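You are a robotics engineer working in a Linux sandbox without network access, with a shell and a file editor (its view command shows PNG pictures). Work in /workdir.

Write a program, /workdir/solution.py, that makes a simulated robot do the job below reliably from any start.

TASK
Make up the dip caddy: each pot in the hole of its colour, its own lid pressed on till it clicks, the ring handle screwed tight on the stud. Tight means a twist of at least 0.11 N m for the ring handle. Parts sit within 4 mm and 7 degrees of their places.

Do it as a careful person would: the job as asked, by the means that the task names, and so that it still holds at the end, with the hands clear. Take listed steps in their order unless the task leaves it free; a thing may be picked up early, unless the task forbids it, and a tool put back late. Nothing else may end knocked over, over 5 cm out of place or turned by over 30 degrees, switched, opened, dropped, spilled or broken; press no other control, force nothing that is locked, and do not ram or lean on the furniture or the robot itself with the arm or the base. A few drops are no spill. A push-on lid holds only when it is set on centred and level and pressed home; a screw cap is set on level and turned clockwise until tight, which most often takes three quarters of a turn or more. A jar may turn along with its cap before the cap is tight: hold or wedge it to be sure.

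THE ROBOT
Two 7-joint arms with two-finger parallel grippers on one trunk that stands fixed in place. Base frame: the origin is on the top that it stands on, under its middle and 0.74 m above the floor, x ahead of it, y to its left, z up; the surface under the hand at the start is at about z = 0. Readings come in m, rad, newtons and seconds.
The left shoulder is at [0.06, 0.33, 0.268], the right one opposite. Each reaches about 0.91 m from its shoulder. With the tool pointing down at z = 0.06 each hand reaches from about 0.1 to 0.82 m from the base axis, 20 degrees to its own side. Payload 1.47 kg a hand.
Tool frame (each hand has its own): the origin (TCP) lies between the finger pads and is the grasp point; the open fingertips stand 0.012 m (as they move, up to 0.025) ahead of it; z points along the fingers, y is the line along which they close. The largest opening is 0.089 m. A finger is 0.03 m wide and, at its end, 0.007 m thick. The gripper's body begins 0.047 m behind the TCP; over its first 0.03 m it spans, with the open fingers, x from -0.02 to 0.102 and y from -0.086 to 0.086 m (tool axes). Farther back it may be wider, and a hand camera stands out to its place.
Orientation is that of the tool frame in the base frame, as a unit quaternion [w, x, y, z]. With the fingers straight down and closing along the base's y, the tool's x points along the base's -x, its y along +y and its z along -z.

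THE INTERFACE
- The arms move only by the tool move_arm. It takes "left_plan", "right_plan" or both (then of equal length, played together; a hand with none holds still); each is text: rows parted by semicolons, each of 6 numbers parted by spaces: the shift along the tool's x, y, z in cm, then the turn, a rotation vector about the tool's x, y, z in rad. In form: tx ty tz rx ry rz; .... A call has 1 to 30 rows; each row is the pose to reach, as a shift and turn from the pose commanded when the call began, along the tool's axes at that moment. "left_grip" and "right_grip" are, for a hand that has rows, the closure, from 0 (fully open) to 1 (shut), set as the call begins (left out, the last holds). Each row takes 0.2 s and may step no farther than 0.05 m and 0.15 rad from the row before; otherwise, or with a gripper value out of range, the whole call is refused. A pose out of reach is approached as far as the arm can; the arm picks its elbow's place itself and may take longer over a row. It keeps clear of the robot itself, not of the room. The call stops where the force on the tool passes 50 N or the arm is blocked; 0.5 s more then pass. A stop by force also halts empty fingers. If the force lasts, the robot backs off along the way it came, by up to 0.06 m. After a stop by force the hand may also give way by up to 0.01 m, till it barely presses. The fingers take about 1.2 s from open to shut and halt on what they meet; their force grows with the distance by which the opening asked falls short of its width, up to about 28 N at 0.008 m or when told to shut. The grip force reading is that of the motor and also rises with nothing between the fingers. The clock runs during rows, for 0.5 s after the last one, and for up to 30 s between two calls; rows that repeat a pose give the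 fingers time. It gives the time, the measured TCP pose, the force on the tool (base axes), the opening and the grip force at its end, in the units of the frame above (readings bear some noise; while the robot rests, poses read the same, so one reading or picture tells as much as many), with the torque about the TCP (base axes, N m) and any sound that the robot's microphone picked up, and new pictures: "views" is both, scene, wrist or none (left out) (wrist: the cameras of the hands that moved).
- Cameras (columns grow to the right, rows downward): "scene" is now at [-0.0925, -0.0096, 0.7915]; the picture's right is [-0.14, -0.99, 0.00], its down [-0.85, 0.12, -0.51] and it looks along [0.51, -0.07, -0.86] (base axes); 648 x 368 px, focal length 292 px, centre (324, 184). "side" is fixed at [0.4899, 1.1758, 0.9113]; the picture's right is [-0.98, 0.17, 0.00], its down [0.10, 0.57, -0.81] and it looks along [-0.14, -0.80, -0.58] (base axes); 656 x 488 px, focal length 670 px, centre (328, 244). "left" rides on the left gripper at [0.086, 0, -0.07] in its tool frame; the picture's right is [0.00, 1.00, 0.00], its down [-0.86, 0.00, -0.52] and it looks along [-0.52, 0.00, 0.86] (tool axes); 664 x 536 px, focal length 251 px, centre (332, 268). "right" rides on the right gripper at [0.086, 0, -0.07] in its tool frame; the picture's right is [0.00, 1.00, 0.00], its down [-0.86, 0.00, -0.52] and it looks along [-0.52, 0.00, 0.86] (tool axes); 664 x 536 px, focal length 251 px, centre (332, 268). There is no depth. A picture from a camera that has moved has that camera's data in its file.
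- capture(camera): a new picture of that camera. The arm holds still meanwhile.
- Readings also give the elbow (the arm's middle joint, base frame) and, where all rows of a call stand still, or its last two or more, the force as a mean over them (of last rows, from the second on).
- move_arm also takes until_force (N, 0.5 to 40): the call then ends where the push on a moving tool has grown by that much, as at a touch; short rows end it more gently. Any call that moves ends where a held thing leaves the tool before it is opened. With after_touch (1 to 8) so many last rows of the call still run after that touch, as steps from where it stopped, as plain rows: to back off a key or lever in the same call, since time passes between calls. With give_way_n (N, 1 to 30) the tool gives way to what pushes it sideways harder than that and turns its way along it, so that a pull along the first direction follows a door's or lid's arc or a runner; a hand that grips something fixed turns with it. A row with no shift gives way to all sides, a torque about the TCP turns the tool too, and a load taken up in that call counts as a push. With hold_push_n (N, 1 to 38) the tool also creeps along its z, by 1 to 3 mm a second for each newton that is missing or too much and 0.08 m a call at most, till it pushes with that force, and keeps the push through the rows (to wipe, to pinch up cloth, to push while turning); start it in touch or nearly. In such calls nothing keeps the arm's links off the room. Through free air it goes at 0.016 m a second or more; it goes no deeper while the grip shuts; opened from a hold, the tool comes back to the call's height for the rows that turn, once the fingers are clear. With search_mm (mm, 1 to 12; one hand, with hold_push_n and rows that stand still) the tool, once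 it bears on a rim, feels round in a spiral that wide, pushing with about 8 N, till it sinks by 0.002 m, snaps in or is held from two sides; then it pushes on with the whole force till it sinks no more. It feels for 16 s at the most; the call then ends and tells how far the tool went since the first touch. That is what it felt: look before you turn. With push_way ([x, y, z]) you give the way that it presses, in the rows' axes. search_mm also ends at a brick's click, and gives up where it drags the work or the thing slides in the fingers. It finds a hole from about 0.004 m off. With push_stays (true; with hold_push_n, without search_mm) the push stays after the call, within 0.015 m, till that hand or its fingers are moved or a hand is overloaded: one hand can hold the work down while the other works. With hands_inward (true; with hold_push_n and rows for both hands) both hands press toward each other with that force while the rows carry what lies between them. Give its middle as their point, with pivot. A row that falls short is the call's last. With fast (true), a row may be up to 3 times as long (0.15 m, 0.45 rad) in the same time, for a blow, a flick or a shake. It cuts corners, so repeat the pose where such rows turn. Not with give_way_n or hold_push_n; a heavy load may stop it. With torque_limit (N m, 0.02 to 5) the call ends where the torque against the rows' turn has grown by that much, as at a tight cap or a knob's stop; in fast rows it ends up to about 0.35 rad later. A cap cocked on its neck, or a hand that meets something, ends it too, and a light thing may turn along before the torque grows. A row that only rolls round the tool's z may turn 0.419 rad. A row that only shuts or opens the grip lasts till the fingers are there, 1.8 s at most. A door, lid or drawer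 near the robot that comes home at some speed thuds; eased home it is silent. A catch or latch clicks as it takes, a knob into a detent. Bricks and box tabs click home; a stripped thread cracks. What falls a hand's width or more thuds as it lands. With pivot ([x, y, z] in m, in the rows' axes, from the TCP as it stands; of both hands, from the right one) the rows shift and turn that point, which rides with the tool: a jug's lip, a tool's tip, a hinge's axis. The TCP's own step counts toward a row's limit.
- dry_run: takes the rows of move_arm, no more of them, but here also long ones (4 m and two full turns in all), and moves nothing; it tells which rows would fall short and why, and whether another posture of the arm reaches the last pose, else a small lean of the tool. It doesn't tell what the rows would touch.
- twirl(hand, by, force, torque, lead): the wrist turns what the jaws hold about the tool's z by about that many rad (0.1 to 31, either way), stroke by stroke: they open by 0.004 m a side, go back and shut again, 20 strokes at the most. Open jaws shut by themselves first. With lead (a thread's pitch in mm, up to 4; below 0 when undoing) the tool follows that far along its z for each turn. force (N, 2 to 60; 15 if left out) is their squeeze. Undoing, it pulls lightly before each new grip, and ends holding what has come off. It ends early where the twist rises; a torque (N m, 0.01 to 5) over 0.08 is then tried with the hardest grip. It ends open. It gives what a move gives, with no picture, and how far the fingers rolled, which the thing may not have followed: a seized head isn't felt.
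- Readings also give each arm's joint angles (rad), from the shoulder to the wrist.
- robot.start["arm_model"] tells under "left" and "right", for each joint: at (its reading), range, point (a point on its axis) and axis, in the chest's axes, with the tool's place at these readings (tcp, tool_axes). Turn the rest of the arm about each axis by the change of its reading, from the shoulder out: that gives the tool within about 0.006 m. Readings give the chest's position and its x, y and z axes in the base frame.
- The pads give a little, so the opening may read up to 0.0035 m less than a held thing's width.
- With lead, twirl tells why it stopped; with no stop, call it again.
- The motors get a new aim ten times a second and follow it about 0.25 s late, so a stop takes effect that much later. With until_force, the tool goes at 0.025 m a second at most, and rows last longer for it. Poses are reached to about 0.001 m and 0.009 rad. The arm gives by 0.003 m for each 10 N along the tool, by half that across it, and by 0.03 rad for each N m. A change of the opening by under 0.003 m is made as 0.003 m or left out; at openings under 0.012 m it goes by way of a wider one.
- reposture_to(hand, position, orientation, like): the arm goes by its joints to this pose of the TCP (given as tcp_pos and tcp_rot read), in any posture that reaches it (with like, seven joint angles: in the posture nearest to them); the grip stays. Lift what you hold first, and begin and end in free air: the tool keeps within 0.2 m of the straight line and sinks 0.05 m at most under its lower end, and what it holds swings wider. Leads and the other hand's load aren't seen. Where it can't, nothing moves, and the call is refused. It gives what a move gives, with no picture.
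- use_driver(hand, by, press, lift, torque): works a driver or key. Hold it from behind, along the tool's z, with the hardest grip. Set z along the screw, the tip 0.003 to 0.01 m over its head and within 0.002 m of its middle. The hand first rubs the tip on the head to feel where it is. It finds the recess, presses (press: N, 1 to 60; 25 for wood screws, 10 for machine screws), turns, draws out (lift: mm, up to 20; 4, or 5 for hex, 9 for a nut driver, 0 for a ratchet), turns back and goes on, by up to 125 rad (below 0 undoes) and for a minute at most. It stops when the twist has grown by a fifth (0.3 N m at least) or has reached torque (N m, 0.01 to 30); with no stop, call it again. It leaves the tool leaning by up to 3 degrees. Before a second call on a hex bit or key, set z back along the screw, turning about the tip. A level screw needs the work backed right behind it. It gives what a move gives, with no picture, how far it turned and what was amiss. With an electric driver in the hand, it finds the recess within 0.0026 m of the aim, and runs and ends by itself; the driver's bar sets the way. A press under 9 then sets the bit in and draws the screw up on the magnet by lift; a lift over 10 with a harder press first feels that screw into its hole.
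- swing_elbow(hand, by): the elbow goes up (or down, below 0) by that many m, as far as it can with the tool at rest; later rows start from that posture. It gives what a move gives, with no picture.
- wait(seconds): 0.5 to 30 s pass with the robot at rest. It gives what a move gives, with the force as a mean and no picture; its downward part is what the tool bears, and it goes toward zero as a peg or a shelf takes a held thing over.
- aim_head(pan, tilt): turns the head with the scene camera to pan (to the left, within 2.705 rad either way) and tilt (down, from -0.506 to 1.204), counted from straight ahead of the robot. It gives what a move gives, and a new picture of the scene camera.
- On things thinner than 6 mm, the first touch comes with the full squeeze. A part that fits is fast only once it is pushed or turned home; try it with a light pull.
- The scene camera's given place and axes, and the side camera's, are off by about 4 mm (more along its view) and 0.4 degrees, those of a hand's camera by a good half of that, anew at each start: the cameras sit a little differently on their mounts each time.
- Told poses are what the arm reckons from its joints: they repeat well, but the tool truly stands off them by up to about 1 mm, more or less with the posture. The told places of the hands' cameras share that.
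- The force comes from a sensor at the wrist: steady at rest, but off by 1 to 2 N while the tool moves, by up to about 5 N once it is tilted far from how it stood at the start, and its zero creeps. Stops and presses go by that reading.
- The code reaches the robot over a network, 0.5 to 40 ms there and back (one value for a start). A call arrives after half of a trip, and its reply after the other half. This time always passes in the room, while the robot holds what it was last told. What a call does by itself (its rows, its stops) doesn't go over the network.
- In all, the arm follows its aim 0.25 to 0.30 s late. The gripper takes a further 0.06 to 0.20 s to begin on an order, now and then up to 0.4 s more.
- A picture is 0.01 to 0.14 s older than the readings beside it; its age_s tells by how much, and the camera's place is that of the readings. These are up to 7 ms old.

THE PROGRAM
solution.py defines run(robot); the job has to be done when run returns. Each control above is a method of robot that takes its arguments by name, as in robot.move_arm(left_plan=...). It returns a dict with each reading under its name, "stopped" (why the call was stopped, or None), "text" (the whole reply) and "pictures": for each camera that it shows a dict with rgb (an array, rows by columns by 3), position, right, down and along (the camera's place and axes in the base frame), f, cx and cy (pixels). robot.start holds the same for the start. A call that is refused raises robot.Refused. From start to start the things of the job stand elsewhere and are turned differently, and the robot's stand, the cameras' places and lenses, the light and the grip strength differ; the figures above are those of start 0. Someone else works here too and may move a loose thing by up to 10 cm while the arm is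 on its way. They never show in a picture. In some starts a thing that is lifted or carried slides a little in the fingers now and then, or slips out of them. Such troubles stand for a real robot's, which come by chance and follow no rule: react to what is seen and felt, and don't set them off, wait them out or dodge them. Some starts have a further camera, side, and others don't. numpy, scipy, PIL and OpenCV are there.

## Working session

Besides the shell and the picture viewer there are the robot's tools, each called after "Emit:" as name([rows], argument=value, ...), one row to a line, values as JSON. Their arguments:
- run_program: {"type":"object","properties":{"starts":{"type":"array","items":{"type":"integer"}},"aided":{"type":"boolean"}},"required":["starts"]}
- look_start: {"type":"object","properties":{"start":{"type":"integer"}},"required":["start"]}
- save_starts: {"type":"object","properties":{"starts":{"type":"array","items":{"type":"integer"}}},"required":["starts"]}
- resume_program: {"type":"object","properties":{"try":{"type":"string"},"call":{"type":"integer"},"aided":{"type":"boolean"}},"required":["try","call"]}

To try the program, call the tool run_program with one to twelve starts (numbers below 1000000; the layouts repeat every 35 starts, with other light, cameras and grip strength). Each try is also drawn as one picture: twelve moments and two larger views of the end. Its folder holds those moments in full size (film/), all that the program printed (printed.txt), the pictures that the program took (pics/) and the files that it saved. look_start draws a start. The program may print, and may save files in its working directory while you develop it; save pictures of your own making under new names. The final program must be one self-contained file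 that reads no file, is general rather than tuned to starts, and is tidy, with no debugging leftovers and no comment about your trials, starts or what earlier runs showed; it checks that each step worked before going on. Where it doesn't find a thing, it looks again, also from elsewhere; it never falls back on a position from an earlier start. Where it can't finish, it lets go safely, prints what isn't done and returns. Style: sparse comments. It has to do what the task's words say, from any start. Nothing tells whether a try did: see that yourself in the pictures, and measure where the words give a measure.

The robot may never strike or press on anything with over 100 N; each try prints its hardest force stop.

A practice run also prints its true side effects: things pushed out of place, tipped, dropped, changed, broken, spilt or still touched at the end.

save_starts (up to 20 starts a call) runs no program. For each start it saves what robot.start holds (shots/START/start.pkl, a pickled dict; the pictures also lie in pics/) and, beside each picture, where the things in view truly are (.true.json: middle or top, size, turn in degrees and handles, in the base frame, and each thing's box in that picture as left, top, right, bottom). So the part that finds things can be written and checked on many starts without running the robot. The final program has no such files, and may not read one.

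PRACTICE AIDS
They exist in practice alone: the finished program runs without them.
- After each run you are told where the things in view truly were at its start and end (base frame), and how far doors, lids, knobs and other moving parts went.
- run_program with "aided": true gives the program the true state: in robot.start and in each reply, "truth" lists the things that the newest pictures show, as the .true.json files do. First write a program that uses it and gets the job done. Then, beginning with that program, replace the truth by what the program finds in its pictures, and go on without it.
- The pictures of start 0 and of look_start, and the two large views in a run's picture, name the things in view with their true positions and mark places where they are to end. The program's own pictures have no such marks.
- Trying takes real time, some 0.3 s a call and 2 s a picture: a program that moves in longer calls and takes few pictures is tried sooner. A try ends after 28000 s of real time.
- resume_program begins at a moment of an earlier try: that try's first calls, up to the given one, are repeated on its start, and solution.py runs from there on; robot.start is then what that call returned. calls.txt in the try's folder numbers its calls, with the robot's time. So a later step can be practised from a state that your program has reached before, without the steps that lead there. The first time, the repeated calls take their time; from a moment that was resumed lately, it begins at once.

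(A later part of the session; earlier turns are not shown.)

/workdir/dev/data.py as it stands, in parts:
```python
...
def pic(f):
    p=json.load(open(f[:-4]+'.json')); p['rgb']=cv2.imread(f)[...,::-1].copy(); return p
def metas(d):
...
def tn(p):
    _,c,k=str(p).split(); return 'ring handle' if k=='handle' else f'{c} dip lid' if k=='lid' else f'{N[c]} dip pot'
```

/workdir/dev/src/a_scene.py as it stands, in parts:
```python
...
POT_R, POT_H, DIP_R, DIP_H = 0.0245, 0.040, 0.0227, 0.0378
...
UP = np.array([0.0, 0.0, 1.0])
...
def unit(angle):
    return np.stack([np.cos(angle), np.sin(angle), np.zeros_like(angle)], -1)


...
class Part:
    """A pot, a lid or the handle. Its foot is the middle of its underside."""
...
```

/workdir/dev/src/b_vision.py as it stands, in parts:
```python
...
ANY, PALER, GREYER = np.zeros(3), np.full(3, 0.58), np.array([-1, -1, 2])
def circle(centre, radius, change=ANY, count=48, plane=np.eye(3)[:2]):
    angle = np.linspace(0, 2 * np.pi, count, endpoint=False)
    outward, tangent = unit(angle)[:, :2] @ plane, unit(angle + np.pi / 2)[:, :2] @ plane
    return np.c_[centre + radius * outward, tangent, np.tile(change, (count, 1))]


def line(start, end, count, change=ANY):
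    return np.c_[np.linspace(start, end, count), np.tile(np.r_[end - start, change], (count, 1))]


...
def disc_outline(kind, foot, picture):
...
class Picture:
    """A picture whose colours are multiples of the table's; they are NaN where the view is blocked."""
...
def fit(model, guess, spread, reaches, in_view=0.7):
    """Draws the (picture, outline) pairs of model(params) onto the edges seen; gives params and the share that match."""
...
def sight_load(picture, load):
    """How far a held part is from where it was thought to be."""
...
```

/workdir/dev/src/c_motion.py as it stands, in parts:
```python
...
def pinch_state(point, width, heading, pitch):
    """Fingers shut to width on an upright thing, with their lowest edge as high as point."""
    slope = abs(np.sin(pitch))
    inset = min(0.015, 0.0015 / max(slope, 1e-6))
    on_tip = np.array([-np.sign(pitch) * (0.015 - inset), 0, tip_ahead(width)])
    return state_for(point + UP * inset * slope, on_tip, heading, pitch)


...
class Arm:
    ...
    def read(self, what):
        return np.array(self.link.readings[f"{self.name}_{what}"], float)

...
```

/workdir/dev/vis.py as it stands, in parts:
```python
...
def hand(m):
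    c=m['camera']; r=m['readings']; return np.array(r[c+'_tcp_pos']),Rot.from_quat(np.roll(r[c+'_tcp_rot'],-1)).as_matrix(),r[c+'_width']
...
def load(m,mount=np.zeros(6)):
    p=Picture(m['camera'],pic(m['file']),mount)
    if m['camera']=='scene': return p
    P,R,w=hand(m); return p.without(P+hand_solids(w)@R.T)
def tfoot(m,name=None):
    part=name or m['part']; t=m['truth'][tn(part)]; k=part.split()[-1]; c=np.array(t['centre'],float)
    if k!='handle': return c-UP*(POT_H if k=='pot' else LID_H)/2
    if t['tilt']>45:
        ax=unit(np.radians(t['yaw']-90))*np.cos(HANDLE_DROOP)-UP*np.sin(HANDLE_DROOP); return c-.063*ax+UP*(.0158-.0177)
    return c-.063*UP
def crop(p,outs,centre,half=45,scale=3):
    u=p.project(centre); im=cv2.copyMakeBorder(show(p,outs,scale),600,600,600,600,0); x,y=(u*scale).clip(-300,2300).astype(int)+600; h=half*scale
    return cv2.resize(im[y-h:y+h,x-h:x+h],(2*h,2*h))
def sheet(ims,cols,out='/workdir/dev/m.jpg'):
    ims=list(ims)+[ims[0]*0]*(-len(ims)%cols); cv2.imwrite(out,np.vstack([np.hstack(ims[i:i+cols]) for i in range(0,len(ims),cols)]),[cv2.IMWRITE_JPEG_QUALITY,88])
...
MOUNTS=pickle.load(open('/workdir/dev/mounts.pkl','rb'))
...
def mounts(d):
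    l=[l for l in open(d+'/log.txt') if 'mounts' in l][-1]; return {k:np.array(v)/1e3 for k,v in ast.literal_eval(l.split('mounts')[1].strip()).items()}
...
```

Emit:
save_starts(starts=[44,79,149,184,219,254,136,137,138,139,140,141,142,143,144,145,146,147,148,150])

```text
shots/44: start.pkl, pics/000_scene.true.json, pics/000_right.true.json, pics/000_left.true.json
shots/79: start.pkl, pics/000_scene.true.json, pics/000_right.true.json, pics/000_left.true.json, pics/000_side.true.json
shots/149: start.pkl, pics/000_scene.true.json, pics/000_right.true.json, pics/000_left.true.json
shots/184: start.pkl, pics/000_scene.true.json, pics/000_right.true.json, pics/000_left.true.json, pics/000_side.true.json
shots/219: start.pkl, pics/000_scene.true.json, pics/000_right.true.json, pics/000_left.true.json
shots/254: start.pkl, pics/000_scene.true.json, pics/000_right.true.json, pics/000_left.true.json, pics/000_side.true.json
shots/136: start.pkl, pics/000_scene.true.json, pics/000_right.true.json, pics/000_left.true.json
shots/137: start.pkl, pics/000_scene.true.json, pics/000_right.true.json, pics/000_left.true.json
shots/138: start.pkl, pics/000_scene.true.json, pics/000_right.true.json, pics/000_left.true.json, pics/000_side.true.json
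shots/139: start.pkl, pics/000_scene.true.json, pics/000_right.true.json, pics/000_left.true.json, pics/000_side.true.json
shots/140: start.pkl, pics/000_scene.true.json, pics/000_right.true.json, pics/000_left.true.json
shots/141: start.pkl, pics/000_scene.true.json, pics/000_right.true.json, pics/000_left.true.json
shots/142: start.pkl, pics/000_scene.true.json, pics/000_right.true.json, pics/000_left.true.json, pics/000_side.true.json
shots/143: start.pkl, pics/000_scene.true.json, pics/000_right.true.json, pics/000_left.true.json
shots/144: start.pkl, pics/000_scene.true.json, pics/000_right.true.json, pics/000_left.true.json, pics/000_side.true.json
shots/145: start.pkl, pics/000_scene.true.json, pics/000_right.true.json, pics/000_left.true.json
shots/146: start.pkl, pics/000_scene.true.json, pics/000_right.true.json, pics/000_left.true.json, pics/000_side.true.json
shots/147: start.pkl, pics/000_scene.true.json, pics/000_right.true.json, pics/000_left.true.json
shots/148: start.pkl, pics/000_scene.true.json, pics/000_right.true.json, pics/000_left.true.json, pics/000_side.true.json
shots/150: start.pkl, pics/000_scene.true.json, pics/000_right.true.json, pics/000_left.true.json
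```

Emit:
save_starts(starts=[151,152,153,154,155,156,157,158,159,160,161,162,163,164,165,166,167,168,169,170])

```text
shots/151: start.pkl, pics/000_scene.true.json, pics/000_right.true.json, pics/000_left.true.json
shots/152: start.pkl, pics/000_scene.true.json, pics/000_right.true.json, pics/000_left.true.json, pics/000_side.true.json
shots/153: start.pkl, pics/000_scene.true.json, pics/000_right.true.json, pics/000_left.true.json, pics/000_side.true.json
shots/154: start.pkl, pics/000_scene.true.json, pics/000_right.true.json, pics/000_left.true.json, pics/000_side.true.json
shots/155: start.pkl, pics/000_scene.true.json, pics/000_right.true.json, pics/000_left.true.json, pics/000_side.true.json
shots/156: start.pkl, pics/000_scene.true.json, pics/000_right.true.json, pics/000_left.true.json
shots/157: start.pkl, pics/000_scene.true.json, pics/000_right.true.json, pics/000_left.true.json, pics/000_side.true.json
shots/158: start.pkl, pics/000_scene.true.json, pics/000_right.true.json, pics/000_left.true.json
shots/159: start.pkl, pics/000_scene.true.json, pics/000_right.true.json, pics/000_left.true.json
shots/160: start.pkl, pics/000_scene.true.json, pics/000_right.true.json, pics/000_left.true.json, pics/000_side.true.json
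shots/161: start.pkl, pics/000_scene.true.json, pics/000_right.true.json, pics/000_left.true.json, pics/000_side.true.json
shots/162: start.pkl, pics/000_scene.true.json, pics/000_right.true.json, pics/000_left.true.json
shots/163: start.pkl, pics/000_scene.true.json, pics/000_right.true.json, pics/000_left.true.json
shots/164: start.pkl, pics/000_scene.true.json, pics/000_right.true.json, pics/000_left.true.json
shots/165: start.pkl, pics/000_scene.true.json, pics/000_right.true.json, pics/000_left.true.json, pics/000_side.true.json
shots/166: start.pkl, pics/000_scene.true.json, pics/000_right.true.json, pics/000_left.true.json, pics/000_side.true.json
shots/167: start.pkl, pics/000_scene.true.json, pics/000_right.true.json, pics/000_left.true.json, pics/000_side.true.json
shots/168: start.pkl, pics/000_scene.true.json, pics/000_right.true.json, pics/000_left.true.json
shots/169: start.pkl, pics/000_scene.true.json, pics/000_right.true.json, pics/000_left.true.json, pics/000_side.true.json
shots/170: start.pkl, pics/000_scene.true.json, pics/000_right.true.json, pics/000_left.true.json
```

```bash
cd /workdir && python3 - <<'E'
import pickle,glob,os,numpy as np
n=0
for d in sorted(glob.glob('shots/*'),key=lambda s:int(s.split('/')[1])):
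    s=pickle.load(open(d+'/start.pkl','rb')); n+=1
    p=s['pictures']['scene']
    if 'head pan, tilt' not in s or p['position'][0]<-0.2:
        print(d,np.round(p['position'],2),np.round(p['along'],2),p['f'],p['rgb'].shape, list(s['pictures']))
print(n)
E
cat runs/028_start110/log.txt | grep -v "^      the" | head -70
```

```text
shots/44 [-1.12  0.24  0.86] [ 0.86 -0.27 -0.44] 505.5 (368, 648, 3) ['scene', 'right', 'left']
shots/114 [-1.06  0.24  1.  ] [ 0.8  -0.28 -0.53] 505.5 (368, 648, 3) ['scene', 'right', 'left']
shots/149 [-1.11  0.2   1.03] [ 0.81 -0.24 -0.54] 505.5 (368, 648, 3) ['scene', 'right', 'left']
95
STOCK 87 pics 15 caddy [ 0.2354  0.0591 -1.5395] leaflet [0.573 0.005 0.006] missing []
      holes {'white': (0.044, 0.08), 'red': (0.044, 0.0), 'green': (0.044, -0.08), 'orange': (-0.044, 0.08), 'brown': (-0.044, 0.0), 'yellow': (-0.044, -0.08)} mounts {'left': [0.5, -1.2, -2.4, 4.3, 0.6, 2.4], 'right': [-1.2, 2.6, -3.0, -1.0, 5.2, -0.3], 'scene': [-0.7, 0.4, -2.5, 2.0, -0.8, 2.2]}
   find the white pot True [0.1366 0.2191 0.    ] moved [-0.2  0.3 -0. ] err [-0.4  0.1  0. ] tilt 0
118 took the white pot left r 0.13 twist -5 pitch -24 w 0.0472 dry 20 real 167
   load the white pot moved [-4.8  0.1  5. ] err [-4.3  5.5 -3.2] tilt 0
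   caddy [-0.5  0.3 -1.4] err [-1.1  0.4]
   124 pot down 0.0160 F [ 0.1  0.  -0.4] M [-0.01  0.    0.  ]
   126 pot down 0.0126 F [-0.1  0.3 -0.5] M [-0.04 -0.01  0.  ]
   128 pot down 0.0090 F [ 0.1  0.3 -0.4] M [-0.05  0.01  0.  ]
   130 pot down 0.0123 F [ 0.2  0.5 -0.7] M [-0.05  0.04  0.02]
   133 pot down 0.0066 F [ 0.   0.1 -0.3] M [-0.02 -0.01  0.  ]
   136 pot down 0.0049 F [-0.3  0.3  0.3] M [-0.04 -0.01 -0.01]
   caddy [-0.   0.5 -0.3] err [-0.6  0.6]
   find the white pot False   
TROUBLE 138 s: the white pot does not sit in its hole
STOCK 185 pics 9 caddy [ 0.2354  0.0596 -1.5398] leaflet [0.573 0.005 0.006] missing []
      holes {'white': (0.044, 0.08), 'red': (0.044, 0.0), 'green': (0.044, -0.08), 'orange': (-0.044, 0.08), 'brown': (-0.044, 0.0), 'yellow': (-0.044, -0.08)} mounts {'left': [0.5, -1.2, -2.4, 4.3, 0.6, 2.4], 'right': [-1.2, 2.6, -3.0, -1.0, 5.2, -0.3], 'scene': [-0.7, 0.4, -2.5, 2.0, -0.8, 2.2]}
   find the white pot False   
TROUBLE 203 s: the white pot is not below the hand
STOCK 234 pics 9 caddy [ 0.2354  0.0596 -1.5398] leaflet [0.573 0.005 0.006] missing []
      holes {'white': (0.044, 0.08), 'red': (0.044, 0.0), 'green': (0.044, -0.08), 'orange': (-0.044, 0.08), 'brown': (-0.044, 0.0), 'yellow': (-0.044, -0.08)} mounts {'left': [0.5, -1.2, -2.4, 4.3, 0.6, 2.4], 'right': [-1.2, 2.6, -3.0, -1.0, 5.2, -0.3], 'scene': [-0.7, 0.4, -2.5, 2.0, -0.8, 2.2]}
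   find the white pot False   
TROUBLE 251 s: the white pot is not below the hand
STOCK 282 pics 9 caddy [ 0.2354  0.0596 -1.5398] leaflet [0.573 0.005 0.006] missing []
      holes {'white': (0.044, 0.08), 'red': (0.044, 0.0), 'green': (0.044, -0.08), 'orange': (-0.044, 0.08), 'brown': (-0.044, 0.0), 'yellow': (-0.044, -0.08)} mounts {'left': [0.5, -1.2, -2.4, 4.3, 0.6, 2.4], 'right': [-1.2, 2.6, -3.0, -1.0, 5.2, -0.3], 'scene': [-0.7, 0.4, -2.5, 2.0, -0.8, 2.2]}
   find the white pot False   
TROUBLE 299 s: the white pot is not below the hand
STOCK 335 pics 9 caddy [ 0.2354  0.0596 -1.5398] leaflet [0.573 0.005 0.006] missing []
      holes {'white': (0.044, 0.08), 'red': (0.044, 0.0), 'green': (0.044, -0.08), 'orange': (-0.044, 0.08), 'brown': (-0.044, 0.0), 'yellow': (-0.044, -0.08)} mounts {'left': [0.5, -1.2, -2.4, 4.3, 0.6, 2.4], 'right': [-1.2, 2.6, -3.0, -1.0, 5.2, -0.3], 'scene': [-0.7, 0.4, -2.5, 2.0, -0.8, 2.2]}
   find the white pot False   
TROUBLE 354 s: the white pot is not below the hand
STOCK 385 pics 9 caddy [ 0.2354  0.0596 -1.5398] leaflet [0.573 0.005 0.006] missing []
      holes {'white': (0.044, 0.08), 'red': (0.044, 0.0), 'green': (0.044, -0.08), 'orange': (-0.044, 0.08), 'brown': (-0.044, 0.0), 'yellow': (-0.044, -0.08)} mounts {'left': [0.5, -1.2, -2.4, 4.3, 0.6, 2.4], 'right': [-1.2, 2.6, -3.0, -1.0, 5.2, -0.3], 'scene': [-0.7, 0.4, -2.5, 2.0, -0.8, 2.2]}
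   find the white pot True [0.3139 0.0198 0.006 ] moved [-7.3 -9.9  0. ] err [-5.1  1.8 -8. ] tilt 44
TROUBLE 403 s: the white pot is not where it was
   find the white pot True [0.3124 0.0237 0.006 ] moved [-1.5  3.8 -0. ] err [-6.6  5.7 -8. ] tilt 44
414 took the white pot left r 0.40 twist 96 pitch 0 w 0.0504 dry 84 real 472
   load the white pot moved [0. 0. 0.] err [ 1.2  3.8 -4.6] tilt 26
   find the white pot True [0.3147 0.3138 0.    ] moved [-5.6 -5.4  0. ] err [ 0.7 -0.2  0. ] tilt 0
433 took the white pot left r 0.26 twist 2 pitch 0 w 0.0476 dry 87 real 490
   load the white pot moved [-0.3  0.   0. ] err [ 0.2 -0.4 -0. ] tilt 0
   caddy [0.4 0.1 1.1] err [-0.2 -0.8]
   440 pot down 0.0001 F [-0.3  0.2  0.5] M [-0.02 -0.01  0.  ]
   caddy [0.3 0.3 1.3] err [-0.3 -0.6]
   find the white pot True [0.318  0.0177 0.006 ] moved [0.1 0.5 0. ] err [ 1.  -0.3  0. ] tilt 0
   find the red pot True [ 0.2681  0.2295 -0.    ] moved [ 0.1 -0.3 -0. ] err [ 0.1  0.5 -0. ] tilt 0
455 took the red pot left r 0.23 twist -4 pitch 0 w 0.0476 dry 90 real 514
   load the red pot moved [-0.3  0.   0.3] err [ 0.2 -0.5  0.4] tilt 0
   caddy [-0.1  0.2 -0.8] err [-0.7 -0.6]
   461 pot down -0.0002 F [-0.1  0.2  0.5] M [-0.02  0.04 -0.01]
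   caddy [0.2 0.4 1.2] err [-0.4 -0.5]
   find the red pot True [0.237  0.0142 0.006 ] moved [-0.7 -0.1  0. ] err [0.  0.2 0. ] tilt 0
   find the green pot True [0.3927 0.381  0.    ] moved [ 0.  0. -0.] err [ 0.7 -0.   0. ] tilt 0
477 took the green pot left r 0.34 twist 6 pitch 0 w 0.0472 dry 93 real 537
   load the green pot moved [-0.3 -0.2  0.3] err [-0.4  0.   1.2] tilt 3
   caddy [0.5 0.4 1. ] err [-0.1 -0.5]
   486 pot down 0.0026 F [-0.1 -0.1  0.5] M [-0.02  0.01  0.01]
   caddy [0.5 0.5 1. ] err [-0.1 -0.3]
   find the green pot True [0.1584 0.0127 0.006 ] moved [0.3 0.7 0. ] err [0.4 0.7 0. ] tilt 0
   find the orange pot True [0.5433 0.2959 0.    ] moved [-0.5  0.2  0. ] err [ 0.3 -0.1  0. ] tilt 0
505 took the orange pot left r 0.48 twist 64 pitch 0 w 0.0476 dry 96 real 564
   load the orange pot moved [-0.1 -0.3  0.4] err [-1.   0.3 -0.5] tilt 0
   caddy [0.3 0.4 0.8] err [-0.3 -0.5]
   515 pot down -0.0002 F [-0.2 -0.1  0.5] M [0.02 0.01 0.  ]
   caddy [0.2 0.1 0.8] err [-0.4 -0.7]
   find the orange pot True [0.3161 0.1051 0.006 ] moved [ 0.9 -0.7  0. ] err [0.1 0.1 0. ] tilt 0
   find the brown pot True [ 0.4086  0.2745 -0.    ] moved [ 0.4  0.7 -0. ] err [ 0.6  0.5 -0. ] tilt 0
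530 took the brown pot left r 0.35 twist 9 pitch 0 w 0.0472 dry 99 real 592
   load the brown pot moved [-3.1  0.4  2.6] err [-1.6  2.  -2.1] tilt 0
   caddy [-0.3  0.3  0.9] err [-0.9 -0.6]
```

```bash
cd /workdir && cat dev/data.py; cat > /tmp/sl.py <<'E'
exec(open('/workdir/dev/vis.py').read())
import glob
rows=[]
for d in sorted(glob.glob('/workdir/runs/0[12]*_start*')):
    if not os.path.exists(d+'/meta.jsonl'): continue
    try: M=metas(d)
    except Exception as e: continue
    for m in M:
        if m.get('held') and m['camera']!='scene' and m['part'].endswith(('pot','lid')):
            kind=m['part'].split()[-1]
            if tn(m['part']) not in m.get('seen',[tn(m['part'])]): continue
            P,R,w=hand(m); t=m['truth'][tn(m['part'])]
            heading=np.arctan2(R[0,1],-R[1,1]); pitch=np.arctan2(R[:,2]@unit(heading),-R[2,2])
            st=pinch_state(np.array([0,0,0.022 if kind=='pot' else 0.0015]),0.048 if kind=='pot' else .055,heading,pitch)
            nom=P-st[:3]
            e=tfoot(m)-nom
            ah=unit(heading); si=unit(heading-np.pi/2)
            rows.append((kind,os.path.basename(d),m['readings']['clock'],m['part'],np.degrees(pitch),e@ah*1e3,e@si*1e3,e[2]*1e3,t['tilt'],w,(e@R*1e3),m['file']))
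pickle.dump(rows,open('/tmp/slides.pkl','wb'))
for kind in('pot','lid'):
    r=[x for x in rows if x[0]==kind]; print(kind,len(r))
    for x in r:
        if np.linalg.norm(x[5:8])>2.5 or x[8]>2: print(f"{x[1]} {x[2]:.0f} {x[3]:16s} pitch {x[4]:.0f} ahead {x[5]:.1f} side {x[6]:.1f} up {x[7]:.1f} tilt {x[8]} w {x[9]} tool {x[10].round(1)}")
E
python3 /tmp/sl.py
```

```text
import json, glob, os, numpy as np, cv2
from scipy.spatial.transform import Rotation as Rot
def pic(f):
    p=json.load(open(f[:-4]+'.json')); p['rgb']=cv2.imread(f)[...,::-1].copy(); return p
def metas(d):
    M=[json.loads(l) for l in open(d+'/meta.jsonl')]
    files=sorted((f for f in glob.glob(d+'/pics/*.png') if not os.path.basename(f).startswith('000')),key=lambda f:int(os.path.basename(f).split('_')[0]))
    k=0
    for m in M:
        c=m['camera']
        while True:
            f=files[k]; k+=1
            if not f.endswith(c+'.png'): continue
            if c=='scene': break
            R=Rot.from_quat(np.roll(m['readings'][c+'_tcp_rot'],-1)).as_matrix()
            if np.linalg.norm(np.array(json.load(open(f[:-4]+'.json'))['position'])-m['readings'][c+'_tcp_pos']-R@[.086,0,-.07])<.008: break
        m['file']=f; m['tag']=m['tag'].replace('reach_for','grab')
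    return M
RUNS=sorted(glob.glob('/workdir/runs/01[1-4]_*')); NEW=sorted(d for d in glob.glob('/workdir/runs/0[2-9]*_*') if os.path.exists(d+'/states'))
if __name__=='__main__':
    import collections
    for d in RUNS:
        m=metas(d); print(os.path.basename(d),len(m),end='; ')
    print(collections.Counter((x['tag'],x['held']) for x in m)); print(json.load(open(m[0]['file'][:-4]+'.json'))); print(m[20]['truth']['ring handle'])
N=dict(zip('white red green orange brown yellow'.split(),'garlic hot herb almond gravy mustard'.split()))
def tn(p):
    _,c,k=str(p).split(); return 'ring handle' if k=='handle' else f'{c} dip lid' if k=='lid' else f'{N[c]} dip pot'
pot 335
014_start30 167 the orange pot   pitch 0 ahead 0.4 side 1.2 up -0.7 tilt 5 w 0.0468 tool [0.4 1.2 0.7]
014_start55 118 the red pot      pitch -0 ahead 2.0 side -0.2 up -2.9 tilt 4 w 0.0467 tool [ 2.  -0.2  2.9]
015_start7 227 the yellow pot   pitch 0 ahead -0.3 side 1.5 up -1.4 tilt 4 w 0.0475 tool [-0.3  1.5  1.4]
020_start21 167 the green pot    pitch 0 ahead 0.5 side -0.5 up -9.0 tilt 1 w 0.0467 tool [ 0.4 -0.5  9. ]
020_start21 186 the green pot    pitch -0 ahead 0.3 side -0.1 up -7.9 tilt 0 w 0.0467 tool [ 0.3 -0.1  7.9]
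020_start21 206 the green pot    pitch 0 ahead 0.9 side -0.9 up -7.9 tilt 1 w 0.0467 tool [ 0.9 -0.9  7.9]
026_start22 182 the green pot    pitch 0 ahead 0.2 side 0.4 up -13.6 tilt 1 w 0.0467 tool [ 0.2  0.4 13.6]
028_start108 165 the green pot    pitch -0 ahead -2.4 side 0.8 up -0.8 tilt 0 w 0.0472 tool [-2.4  0.8  0.8]
028_start110 417 the white pot    pitch 0 ahead -1.3 side 3.0 up 5.2 tilt 26 w 0.0488 tool [-1.3  3.  -5.2]
028_start110 482 the green pot    pitch -0 ahead -0.3 side -0.7 up -1.4 tilt 3 w 0.0472 tool [-0.3 -0.7  1.4]
028_start116 156 the red pot      pitch -12 ahead -3.9 side 1.1 up 3.3 tilt 15 w 0.0469 tool [-4.5  1.  -2.4]
028_start116 229 the green pot    pitch 0 ahead -0.4 side -0.9 up -1.0 tilt 3 w 0.0469 tool [-0.4 -0.9  1. ]
lid 332
012_start3 461 the brown lid    pitch -24 ahead 0.2 side -0.1 up -3.3 tilt 5 w 0.0548 tool [ 1.5 -0.1  2.9]
012_start9 236 the white lid    pitch 0 ahead -2.3 side 1.2 up -0.7 tilt 0 w 0.0552 tool [-2.3  1.2  0.7]
014_start30 391 the orange lid   pitch -24 ahead 0.0 side 0.4 up 0.3 tilt 3 w 0.0553 tool [-0.1  0.4 -0.3]
014_start34 224 the white lid    pitch 0 ahead -1.9 side 0.7 up -2.1 tilt 0 w 0.0554 tool [-1.9  0.7  2.1]
015_start2 261 the white lid    pitch -0 ahead -2.4 side -0.2 up 0.7 tilt 1 w 0.0553 tool [-2.4 -0.2 -0.7]
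020_start15 248 the white lid    pitch -0 ahead -0.5 side 0.3 up 6.0 tilt 1 w 0.0551 tool [-0.5  0.3 -6. ]
020_start15 273 the white lid    pitch 0 ahead 0.8 side -0.3 up 2.1 tilt 8 w 0.0558 tool [ 0.8 -0.3 -2.1]
020_start15 487 the white lid    pitch 0 ahead 1.0 side -0.4 up 1.5 tilt 6 w 0.0558 tool [ 1.  -0.4 -1.5]
026_start22 276 the white lid    pitch -0 ahead -1.4 side -0.3 up -4.4 tilt 0 w 0.0553 tool [-1.4 -0.3  4.4]
026_start29 332 the green lid    pitch -12 ahead 1.5 side -0.3 up -3.0 tilt 3 w 0.0547 tool [ 2.1 -0.3  2.7]
026_start29 359 the green lid    pitch -12 ahead 1.9 side 0.2 up -5.6 tilt 3 w 0.0544 tool [3.  0.2 5.1]
028_start106 315 the white lid    pitch -0 ahead -0.5 side 0.4 up 6.6 tilt 1 w 0.0553 tool [-0.5  0.4 -6.6]
028_start106 488 the yellow lid   pitch 0 ahead -0.6 side -1.0 up 5.6 tilt 1 w 0.0547 tool [-0.6 -1.  -5.6]
028_start107 304 the red lid      pitch -24 ahead -1.7 side -1.5 up -1.4 tilt 0 w 0.0552 tool [-1.  -1.5  2. ]
```

```bash
cd /workdir && cat > /tmp/sl2.py <<'E'
exec(open('/workdir/dev/vis.py').read())
import glob
def cases():
    out=[]
    for d in sorted(glob.glob('/workdir/runs/0[12]*_start*')):
        if not os.path.exists(d+'/meta.jsonl'): continue
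        try: M=metas(d)
        except Exception as e: continue
        try: mo=mounts(d)
        except Exception: mo={c:MOUNTS.get((d,c),None) for c in ('left','right')}
        for m in M:
            if m.get('held') and m['camera']!='scene' and m['part'].endswith(('pot','lid')):
                if mo[m['camera']] is None: continue
                kind=m['part'].split()[-1]
                if tn(m['part']) not in m.get('seen',[tn(m['part'])]): continue
                P,R,w=hand(m); t=m['truth'][tn(m['part'])]
                heading=np.arctan2(R[0,1],-R[1,1]); pitch=np.arctan2(R[:,2]@unit(heading),-R[2,2])
                st=pinch_state(np.array([0,0,0.022 if kind=='pot' else 0.0015]),0.048 if kind=='pot' else .055,heading,pitch)
                nom=P-st[:3]
                out.append(dict(m={k:v for k,v in m.items() if k!='truth'},mount=mo[m['camera']],kind=kind,colour=m['part'].split()[1],nom=nom,true=tfoot(m),tilt=t['tilt'],heading=heading,pitch=pitch,d=os.path.basename(d),clock=m['readings']['clock']))
    return out
C=cases(); pickle.dump(C,open('/workdir/dev/held.pkl','wb')); print(len(C))
E
python3 /tmp/sl2.py; cat > /tmp/sl3.py <<'E'
exec(open('/workdir/dev/vis.py').read())
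C=pickle.load(open('/workdir/dev/held.pkl','rb'))
import sys
res={'pot':[],'lid':[]}
for i,c in enumerate(C):
    p=load(c['m'],c['mount'])
    s=sight_load(p,Part(c['kind'],c['colour'],c['nom']))
    W=np.array([unit(c['heading']),unit(c['heading']-np.pi/2),UP])
    e=W@(c['nom']+s-c['true'])*1e3; t=W@(c['true']-c['nom'])*1e3
    res[c['kind']].append(e)
    if np.hypot(*e[:2])>2.2 or abs(e[2])>2.5: print(i,c['d'],round(c['clock']),c['colour'],c['kind'],'pitch',round(np.degrees(c['pitch'])),'true',t.round(1),'err',e.round(1),'tilt',c['tilt'])
for k,v in res.items(): print(k,len(v),np.median(v,0).round(2),np.std(v,0).round(2))
E
python3 /tmp/sl3.py
```

```text
661
13 012_start17 110 red pot pitch -24 true [-0.3 -0.  -0.3] err [-7.1  0.3 -2.8] tilt 0
15 012_start17 152 orange pot pitch 0 true [-0.3 -0.2 -0.7] err [-1.6  0.  -3. ] tilt 0
34 012_start3 461 brown lid pitch -24 true [ 0.2 -0.1 -3.3] err [2.2 0.1 3.6] tilt 5
73 013_start13 122 red pot pitch -24 true [0.7 0.4 0. ] err [-7.3  0.  -2.9] tilt 0
145 013_start28 171 orange pot pitch -24 true [-0.1  0.2 -1.4] err [-7.1 -0.2 -2.3] tilt 1
178 014_start1 168 orange pot pitch -24 true [-0.6  0.1 -1.1] err [-5.2 -0.1 -3. ] tilt 0
195 014_start30 235 yellow pot pitch 0 true [-0.7 -0.3 -1.1] err [-2.3  0.3 -1.6] tilt 0
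200 014_start30 391 orange lid pitch -24 true [0.  0.4 0.3] err [-2.7 -0.5 -0.9] tilt 3
218 014_start34 159 orange pot pitch 0 true [-0.3 -0.1 -0.6] err [-2.4 -0.4 -1.8] tilt 0
220 014_start34 203 yellow pot pitch 0 true [ 1.4  1.6 -1.2] err [-1.  -2.   0.6] tilt 0
228 014_start48 113 red pot pitch -24 true [ 0.4  0.2 -0.9] err [-6.6 -0.1 -2.6] tilt 0
252 014_start55 118 red pot pitch 0 true [ 2.  -0.2 -2.9] err [-0.4  0.8  2.8] tilt 4
255 014_start55 182 brown pot pitch -24 true [ 1.4 -0.4 -0. ] err [-7.2  0.6 -2.3] tilt 0
263 014_start73 92 white pot pitch -12 true [-0.1 -0.  -0.3] err [-3.  -0.3 -2.2] tilt 0
277 015_start2 166 green pot pitch 0 true [-1.2  0.6 -1.1] err [ 4.7 -0.4  5. ] tilt 1
280 015_start2 234 yellow pot pitch 0 true [-1.  -0.2 -0.1] err [-1.2  0.5 -2.5] tilt 0
312 015_start7 140 red pot pitch -24 true [ 0.9 -1.  -0.3] err [-4.   1.  -1.2] tilt 0
362 020_start15 108 white pot pitch -24 true [-0.2  0.4 -0.7] err [-5.8 -0.5 -2.3] tilt 0
402 020_start21 206 green pot pitch 0 true [ 0.9 -0.9 -7.9] err [-3.4  0.8 -1.9] tilt 1
406 020_start21 293 yellow pot pitch 0 true [-0.4 -0.6 -0.5] err [-2.2  0.4 -1.9] tilt 0
427 026_start16 184 green pot pitch -12 true [-1.1 -0.2 -0.1] err [-2.4 -0.2 -2.5] tilt 0
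440 026_start18 201 orange pot pitch 0 true [-0.2 -0.4 -0.8] err [-2.7  0.9 -1.7] tilt 0
453 026_start21 216 brown pot pitch -12 true [ 0.2 -0.4 -0.4] err [-3.9  0.2 -2. ] tilt 0
489 026_start27 173 green pot pitch -12 true [ 0.2 -0.  -0.5] err [-3.   0.2 -2.2] tilt 0
500 026_start29 143 red pot pitch -12 true [ 0.5 -0.2 -1.2] err [-2.9 -0.1 -1.8] tilt 0
507 026_start29 332 green lid pitch -12 true [ 1.5 -0.3 -3. ] err [1.7 0.7 3. ] tilt 3
508 026_start29 359 green lid pitch -12 true [ 1.9  0.2 -5.6] err [-2.7  0.2 -1.8] tilt 3
517 026_start31 208 brown pot pitch 0 true [ 0.4 -0.2 -0.2] err [-2.3 -0.5 -2.2] tilt 0
518 026_start31 227 yellow pot pitch -24 true [ 0.7  0.5 -0.4] err [-6.6 -1.  -2.3] tilt 0
538 028_start106 140 red pot pitch 0 true [-0.2 -1.3 -0.6] err [-2.4  1.1 -2.2] tilt 0
539 028_start106 164 green pot pitch 0 true [ 0.  -1.2 -0.3] err [-2.3  0.8 -2.8] tilt 0
540 028_start106 224 orange pot pitch -24 true [ 1.1  0.5 -0.7] err [-7.7  0.2 -2.9] tilt 0
567 028_start108 253 white lid pitch 24 true [-0.2  1.9 -0.2] err [ 1.4 -1.9  1. ] tilt 0
575 028_start109 164 green pot pitch 0 true [ 0.9 -0.  -0.7] err [-2.5  0.1 -1.7] tilt 1
577 028_start109 279 brown pot pitch -12 true [ 0.   0.1 -1.9] err [-2.2  0.4 -1.6] tilt 0
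585 028_start110 121 white pot pitch -24 true [ 0.3 -0.5  0.8] err [-6.2  0.7 -2.9] tilt 0
586 028_start110 417 white pot pitch 0 true [-1.3  3.   5.2] err [ 1.3 -3.  -5.2] tilt 26
591 028_start110 532 brown pot pitch 0 true [-1.5  0.6 -0.8] err [-2.3 -0.5 -1.9] tilt 0
612 028_start112 139 red pot pitch -24 true [ 0.1  0.9 -0.9] err [-6.4 -0.8 -2.1] tilt 0
613 028_start112 168 green pot pitch -12 true [-0.3  1.2 -0.4] err [-2.9 -1.1 -2.5] tilt 0
638 028_start115 186 orange pot pitch 0 true [-0.2 -0.1 -0.6] err [-2.3  0.3 -2.8] tilt 1
648 028_start116 135 red pot pitch -12 true [ 0.3  0.  -0.6] err [5.5 0.3 5.1] tilt 0
649 028_start116 156 red pot pitch -12 true [-3.9  1.1  3.3] err [ 3.9 -1.1 -3.3] tilt 15
653 028_start116 269 brown pot pitch -12 true [ 0.3 -0.3 -1.4] err [-2.9  0.4 -2. ] tilt 0
pot 335 [-0.32 -0.04 -0.25] [1.52 0.54 1.02]
lid 326 [0.21 0.04 0.3 ] [0.61 0.51 0.56]
```

```bash
cd /workdir && cat > /tmp/sl4.py <<'E'
exec(open('/workdir/dev/vis.py').read())
C=pickle.load(open('/workdir/dev/held.pkl','rb'))
ims=[]
for i in map(int,sys.argv[1:]):
    c=C[i]; p=load(c['m'],c['mount']); raw=Picture(c['m']['camera'],pic(c['m']['file']),c['mount'])
    s=sight_load(p,Part(c['kind'],c['colour'],c['nom']))
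    im=crop(raw,[disc_outline(c['kind'],c['true'],p)[::2]],c['true']+0.02*UP,half=100,scale=2)
    cv2.putText(im,f"{i} {c['colour']} p{np.degrees(c['pitch']):.0f}",(5,20),0,.6,(255,0,0),2); ims.append(im)
sheet(ims,4)
E
python3 /tmp/sl4.py 13 15 145 255 277 585 612 648 649 402 586 518
```

```text
(no output)
```

View /workdir/dev/m.jpg

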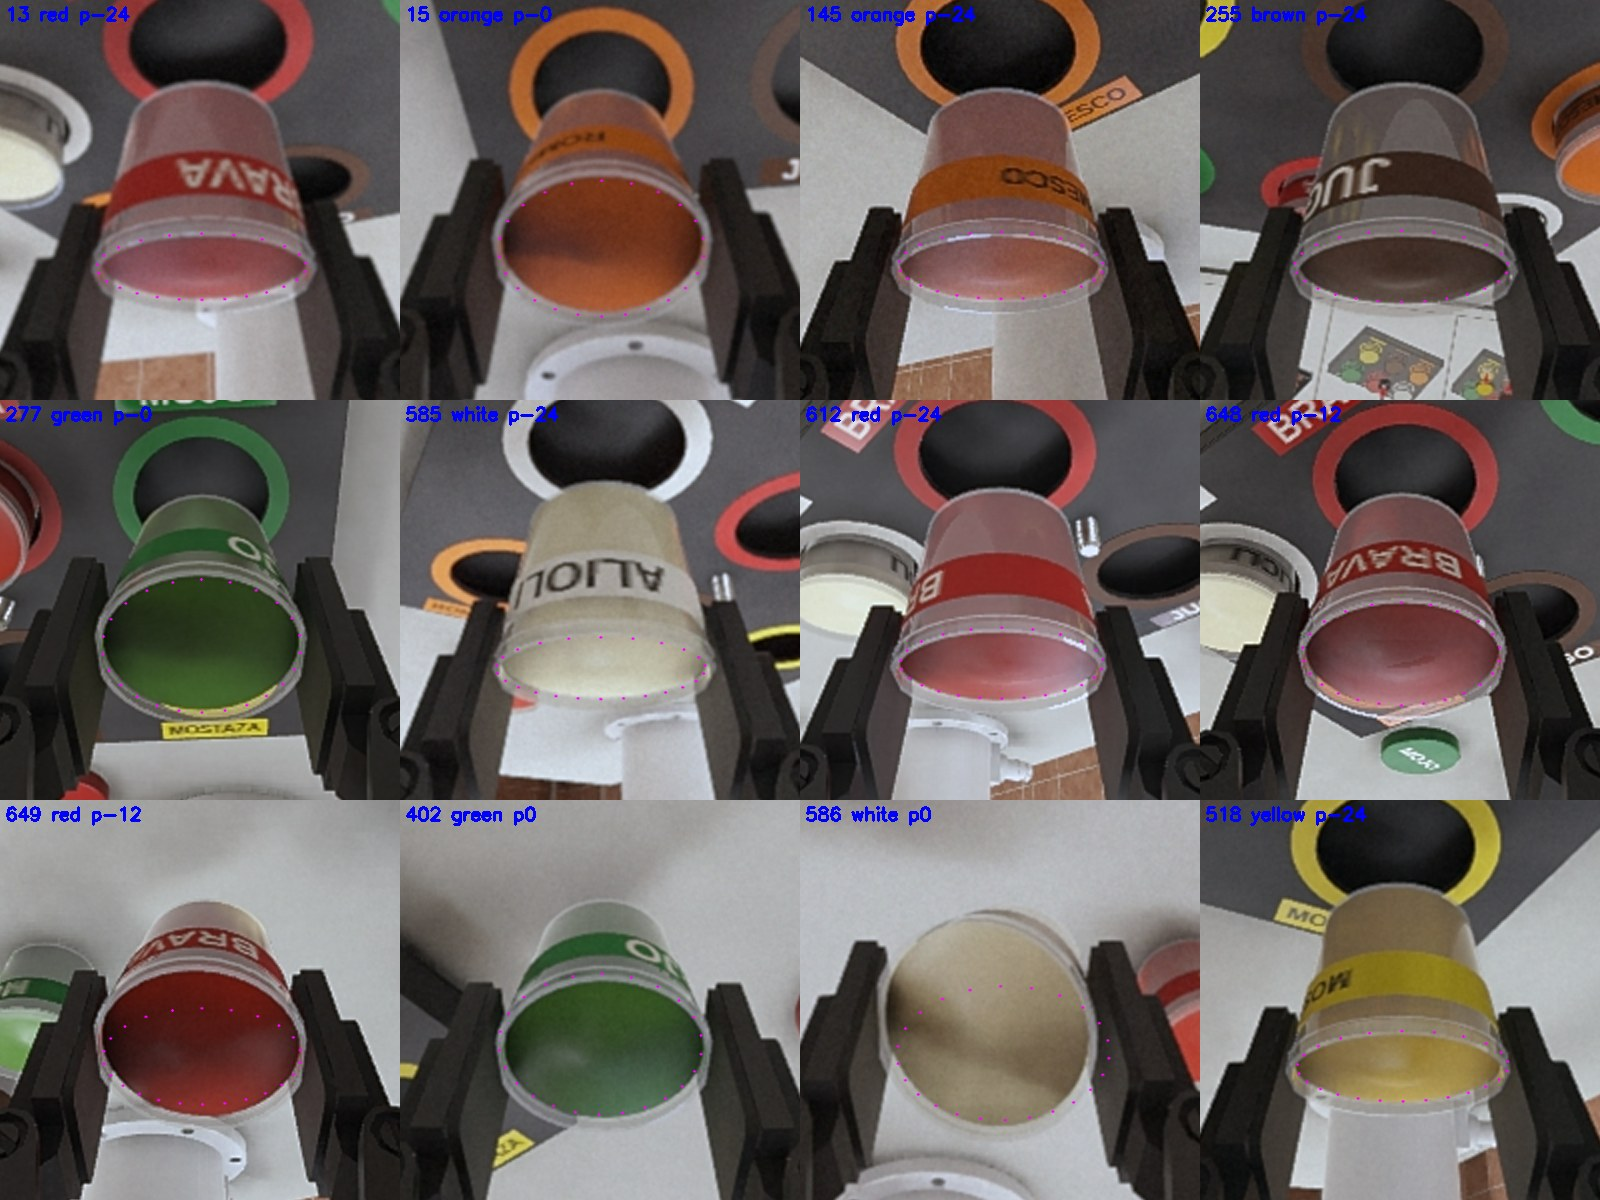

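```bash
cd /workdir && cat > /tmp/sl5.py <<'E'
exec(open('/workdir/dev/vis.py').read())
C=pickle.load(open('/workdir/dev/held.pkl','rb'))
ims=[]
for i in map(int,sys.argv[1:]):
    c=C[i]; raw=Picture(c['m']['camera'],pic(c['m']['file']),c['mount']); f=c['true']
    outs=[circle(f,0.0185,count=40),circle(f+.04*UP,.0245,count=40),circle(f+.02*UP,.021,count=40),circle(f+.031*UP,.022,count=40)]
    im=crop(raw,outs,c['true']+0.02*UP,half=70,scale=4)
    cv2.putText(im,f"{i} {c['colour']} p{np.degrees(c['pitch']):.0f}",(5,20),0,.6,(255,0,0),2); ims.append(im)
sheet(ims,3)
E
python3 /tmp/sl5.py 13 15 145 255 277 585
```

```text
(no output)
```

View /workdir/dev/m.jpg

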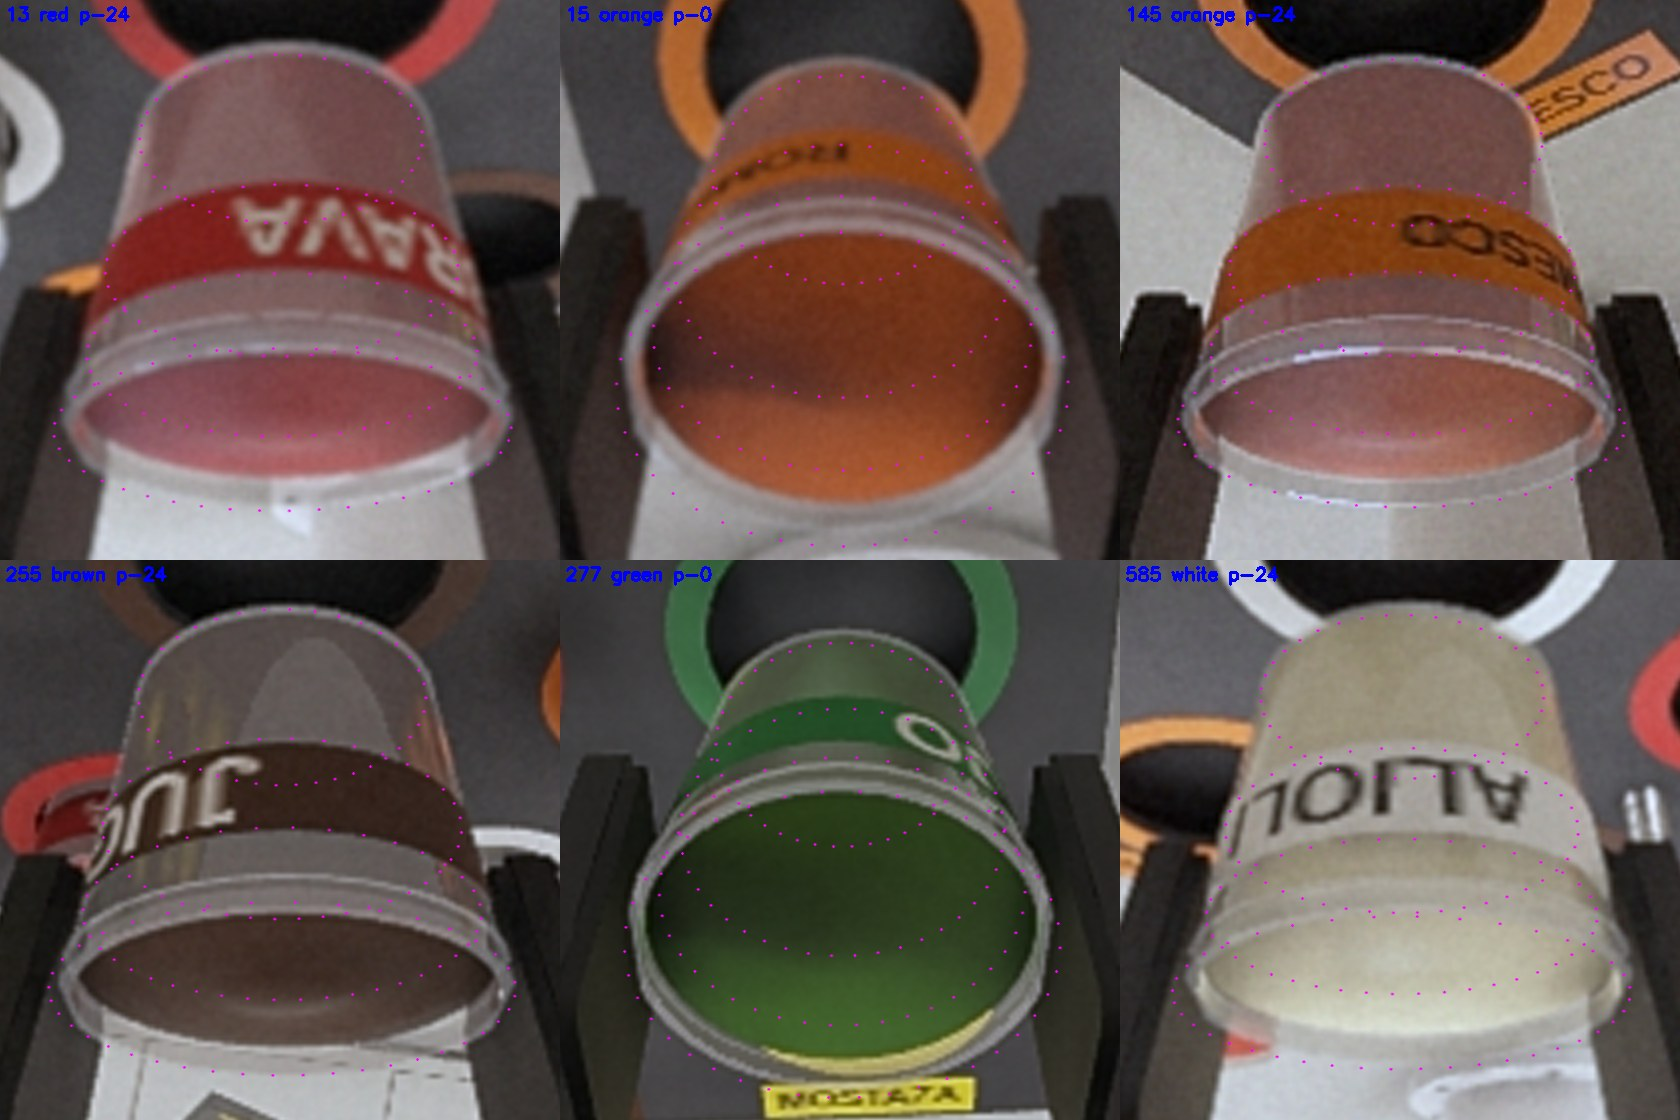

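```bash
cd /workdir && cat > /tmp/sl6.py <<'E'
exec(open('/workdir/dev/vis.py').read())
C=[c for c in pickle.load(open('/workdir/dev/held.pkl','rb')) if c['kind']=='pot' and c['tilt']<1]
import collections; print(collections.Counter(round(np.degrees(c['pitch'])) for c in C))
C=[c for c in C if c['pitch']<-.1]+[c for c in C if abs(c['pitch'])<.1][::6]
P=[load(c['m'],c['mount']) for c in C]
def arc(f,eye,r,z,half=1.1,n=14):
    b=np.arctan2(*(eye-f)[1::-1]); a=b+np.linspace(-half,half,n)
    return np.c_[f+z*UP+r*unit(a),unit(a+np.pi/2),np.zeros((n,3))]
for name,g in (('base',(.0195,0.0)),('lo',(.0215,.02)),('hi',(.0225,.031))):
    q,m=fit(lambda t:[(p,arc(c['true'],p.eye,t[0],t[1],1.2 if name=='base' else 1.)) for c,p in zip(C,P)],np.array(g),np.array([.002,.002]),(4,3,2,2))
    print(name,q.round(4),m)
def sides(f,eye,r0,r1,z0=.003,z1=.02):
    s=eye-f; d=np.hypot(*s[:2]); b=np.arctan2(s[1],s[0]); k=(r1-r0)/(z1-z0)
    a=np.arccos(np.clip((r0+k*(s[2]-z0))/d,-1,1))
    return np.vstack([line(f+z0*UP+r0*unit(b+t*a),f+z1*UP+r1*unit(b+t*a),6) for t in(-1,1)])
q,m=fit(lambda t:[(p,sides(c['true'],p.eye,t[0],t[1])) for c,p in zip(C,P)],np.array([.02,.0215]),np.array([.002,.002]),(4,3,2,2)); print('sides',q.round(4),m)
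def rim(f,eye,r,z):
    b=np.arctan2(*(eye-f)[1::-1]); a=b+np.r_[np.linspace(1.2,2.4,8),-np.linspace(1.2,2.4,8)]
    return np.c_[f+z*UP+r*unit(a),unit(a+np.pi/2),np.zeros((16,3))]
q,m=fit(lambda t:[(p,rim(c['true'],p.eye,t[0],t[1])) for c,p in zip(C,P)],np.array([.024,.0385]),np.array([.002,.002]),(3,2,2)); print('rim',q.round(4),m)
def dip(f,p,r,z,t):
    bearing = np.arctan2(*(p.eye - f)[1::-1])
    plane = np.array([unit(bearing) + t * UP, unit(bearing + np.pi / 2)])
    return circle(f+z*UP,r,GREYER,plane=plane)
q,m=fit(lambda t:[(p,dip(c['true'],p,*t)) for c,p in zip(C,P)],np.array([DIP_R,DIP_H,.055]),np.array([.002,.002,.05]),(3,2,2)); print('dip',q.round(4),m)
E
python3 /tmp/sl6.py
```

```text
Counter({0: 215, -12: 28, -24: 13, 24: 4, 12: 3, 48: 3, 36: 2, 1: 1, -1: 1})
base [ 0.0194 -0.0008] 0.4738139889664516
lo [0.0221 0.0207] 0.3802661530552294
hi [0.0234 0.0314] 0.40970517050206795
sides [0.0196 0.0214] 0.33102454374608276
rim [0.0238 0.0392] 0.1581794378238996
dip [0.0224 0.0377 0.0616] 0.5265152002101886
```

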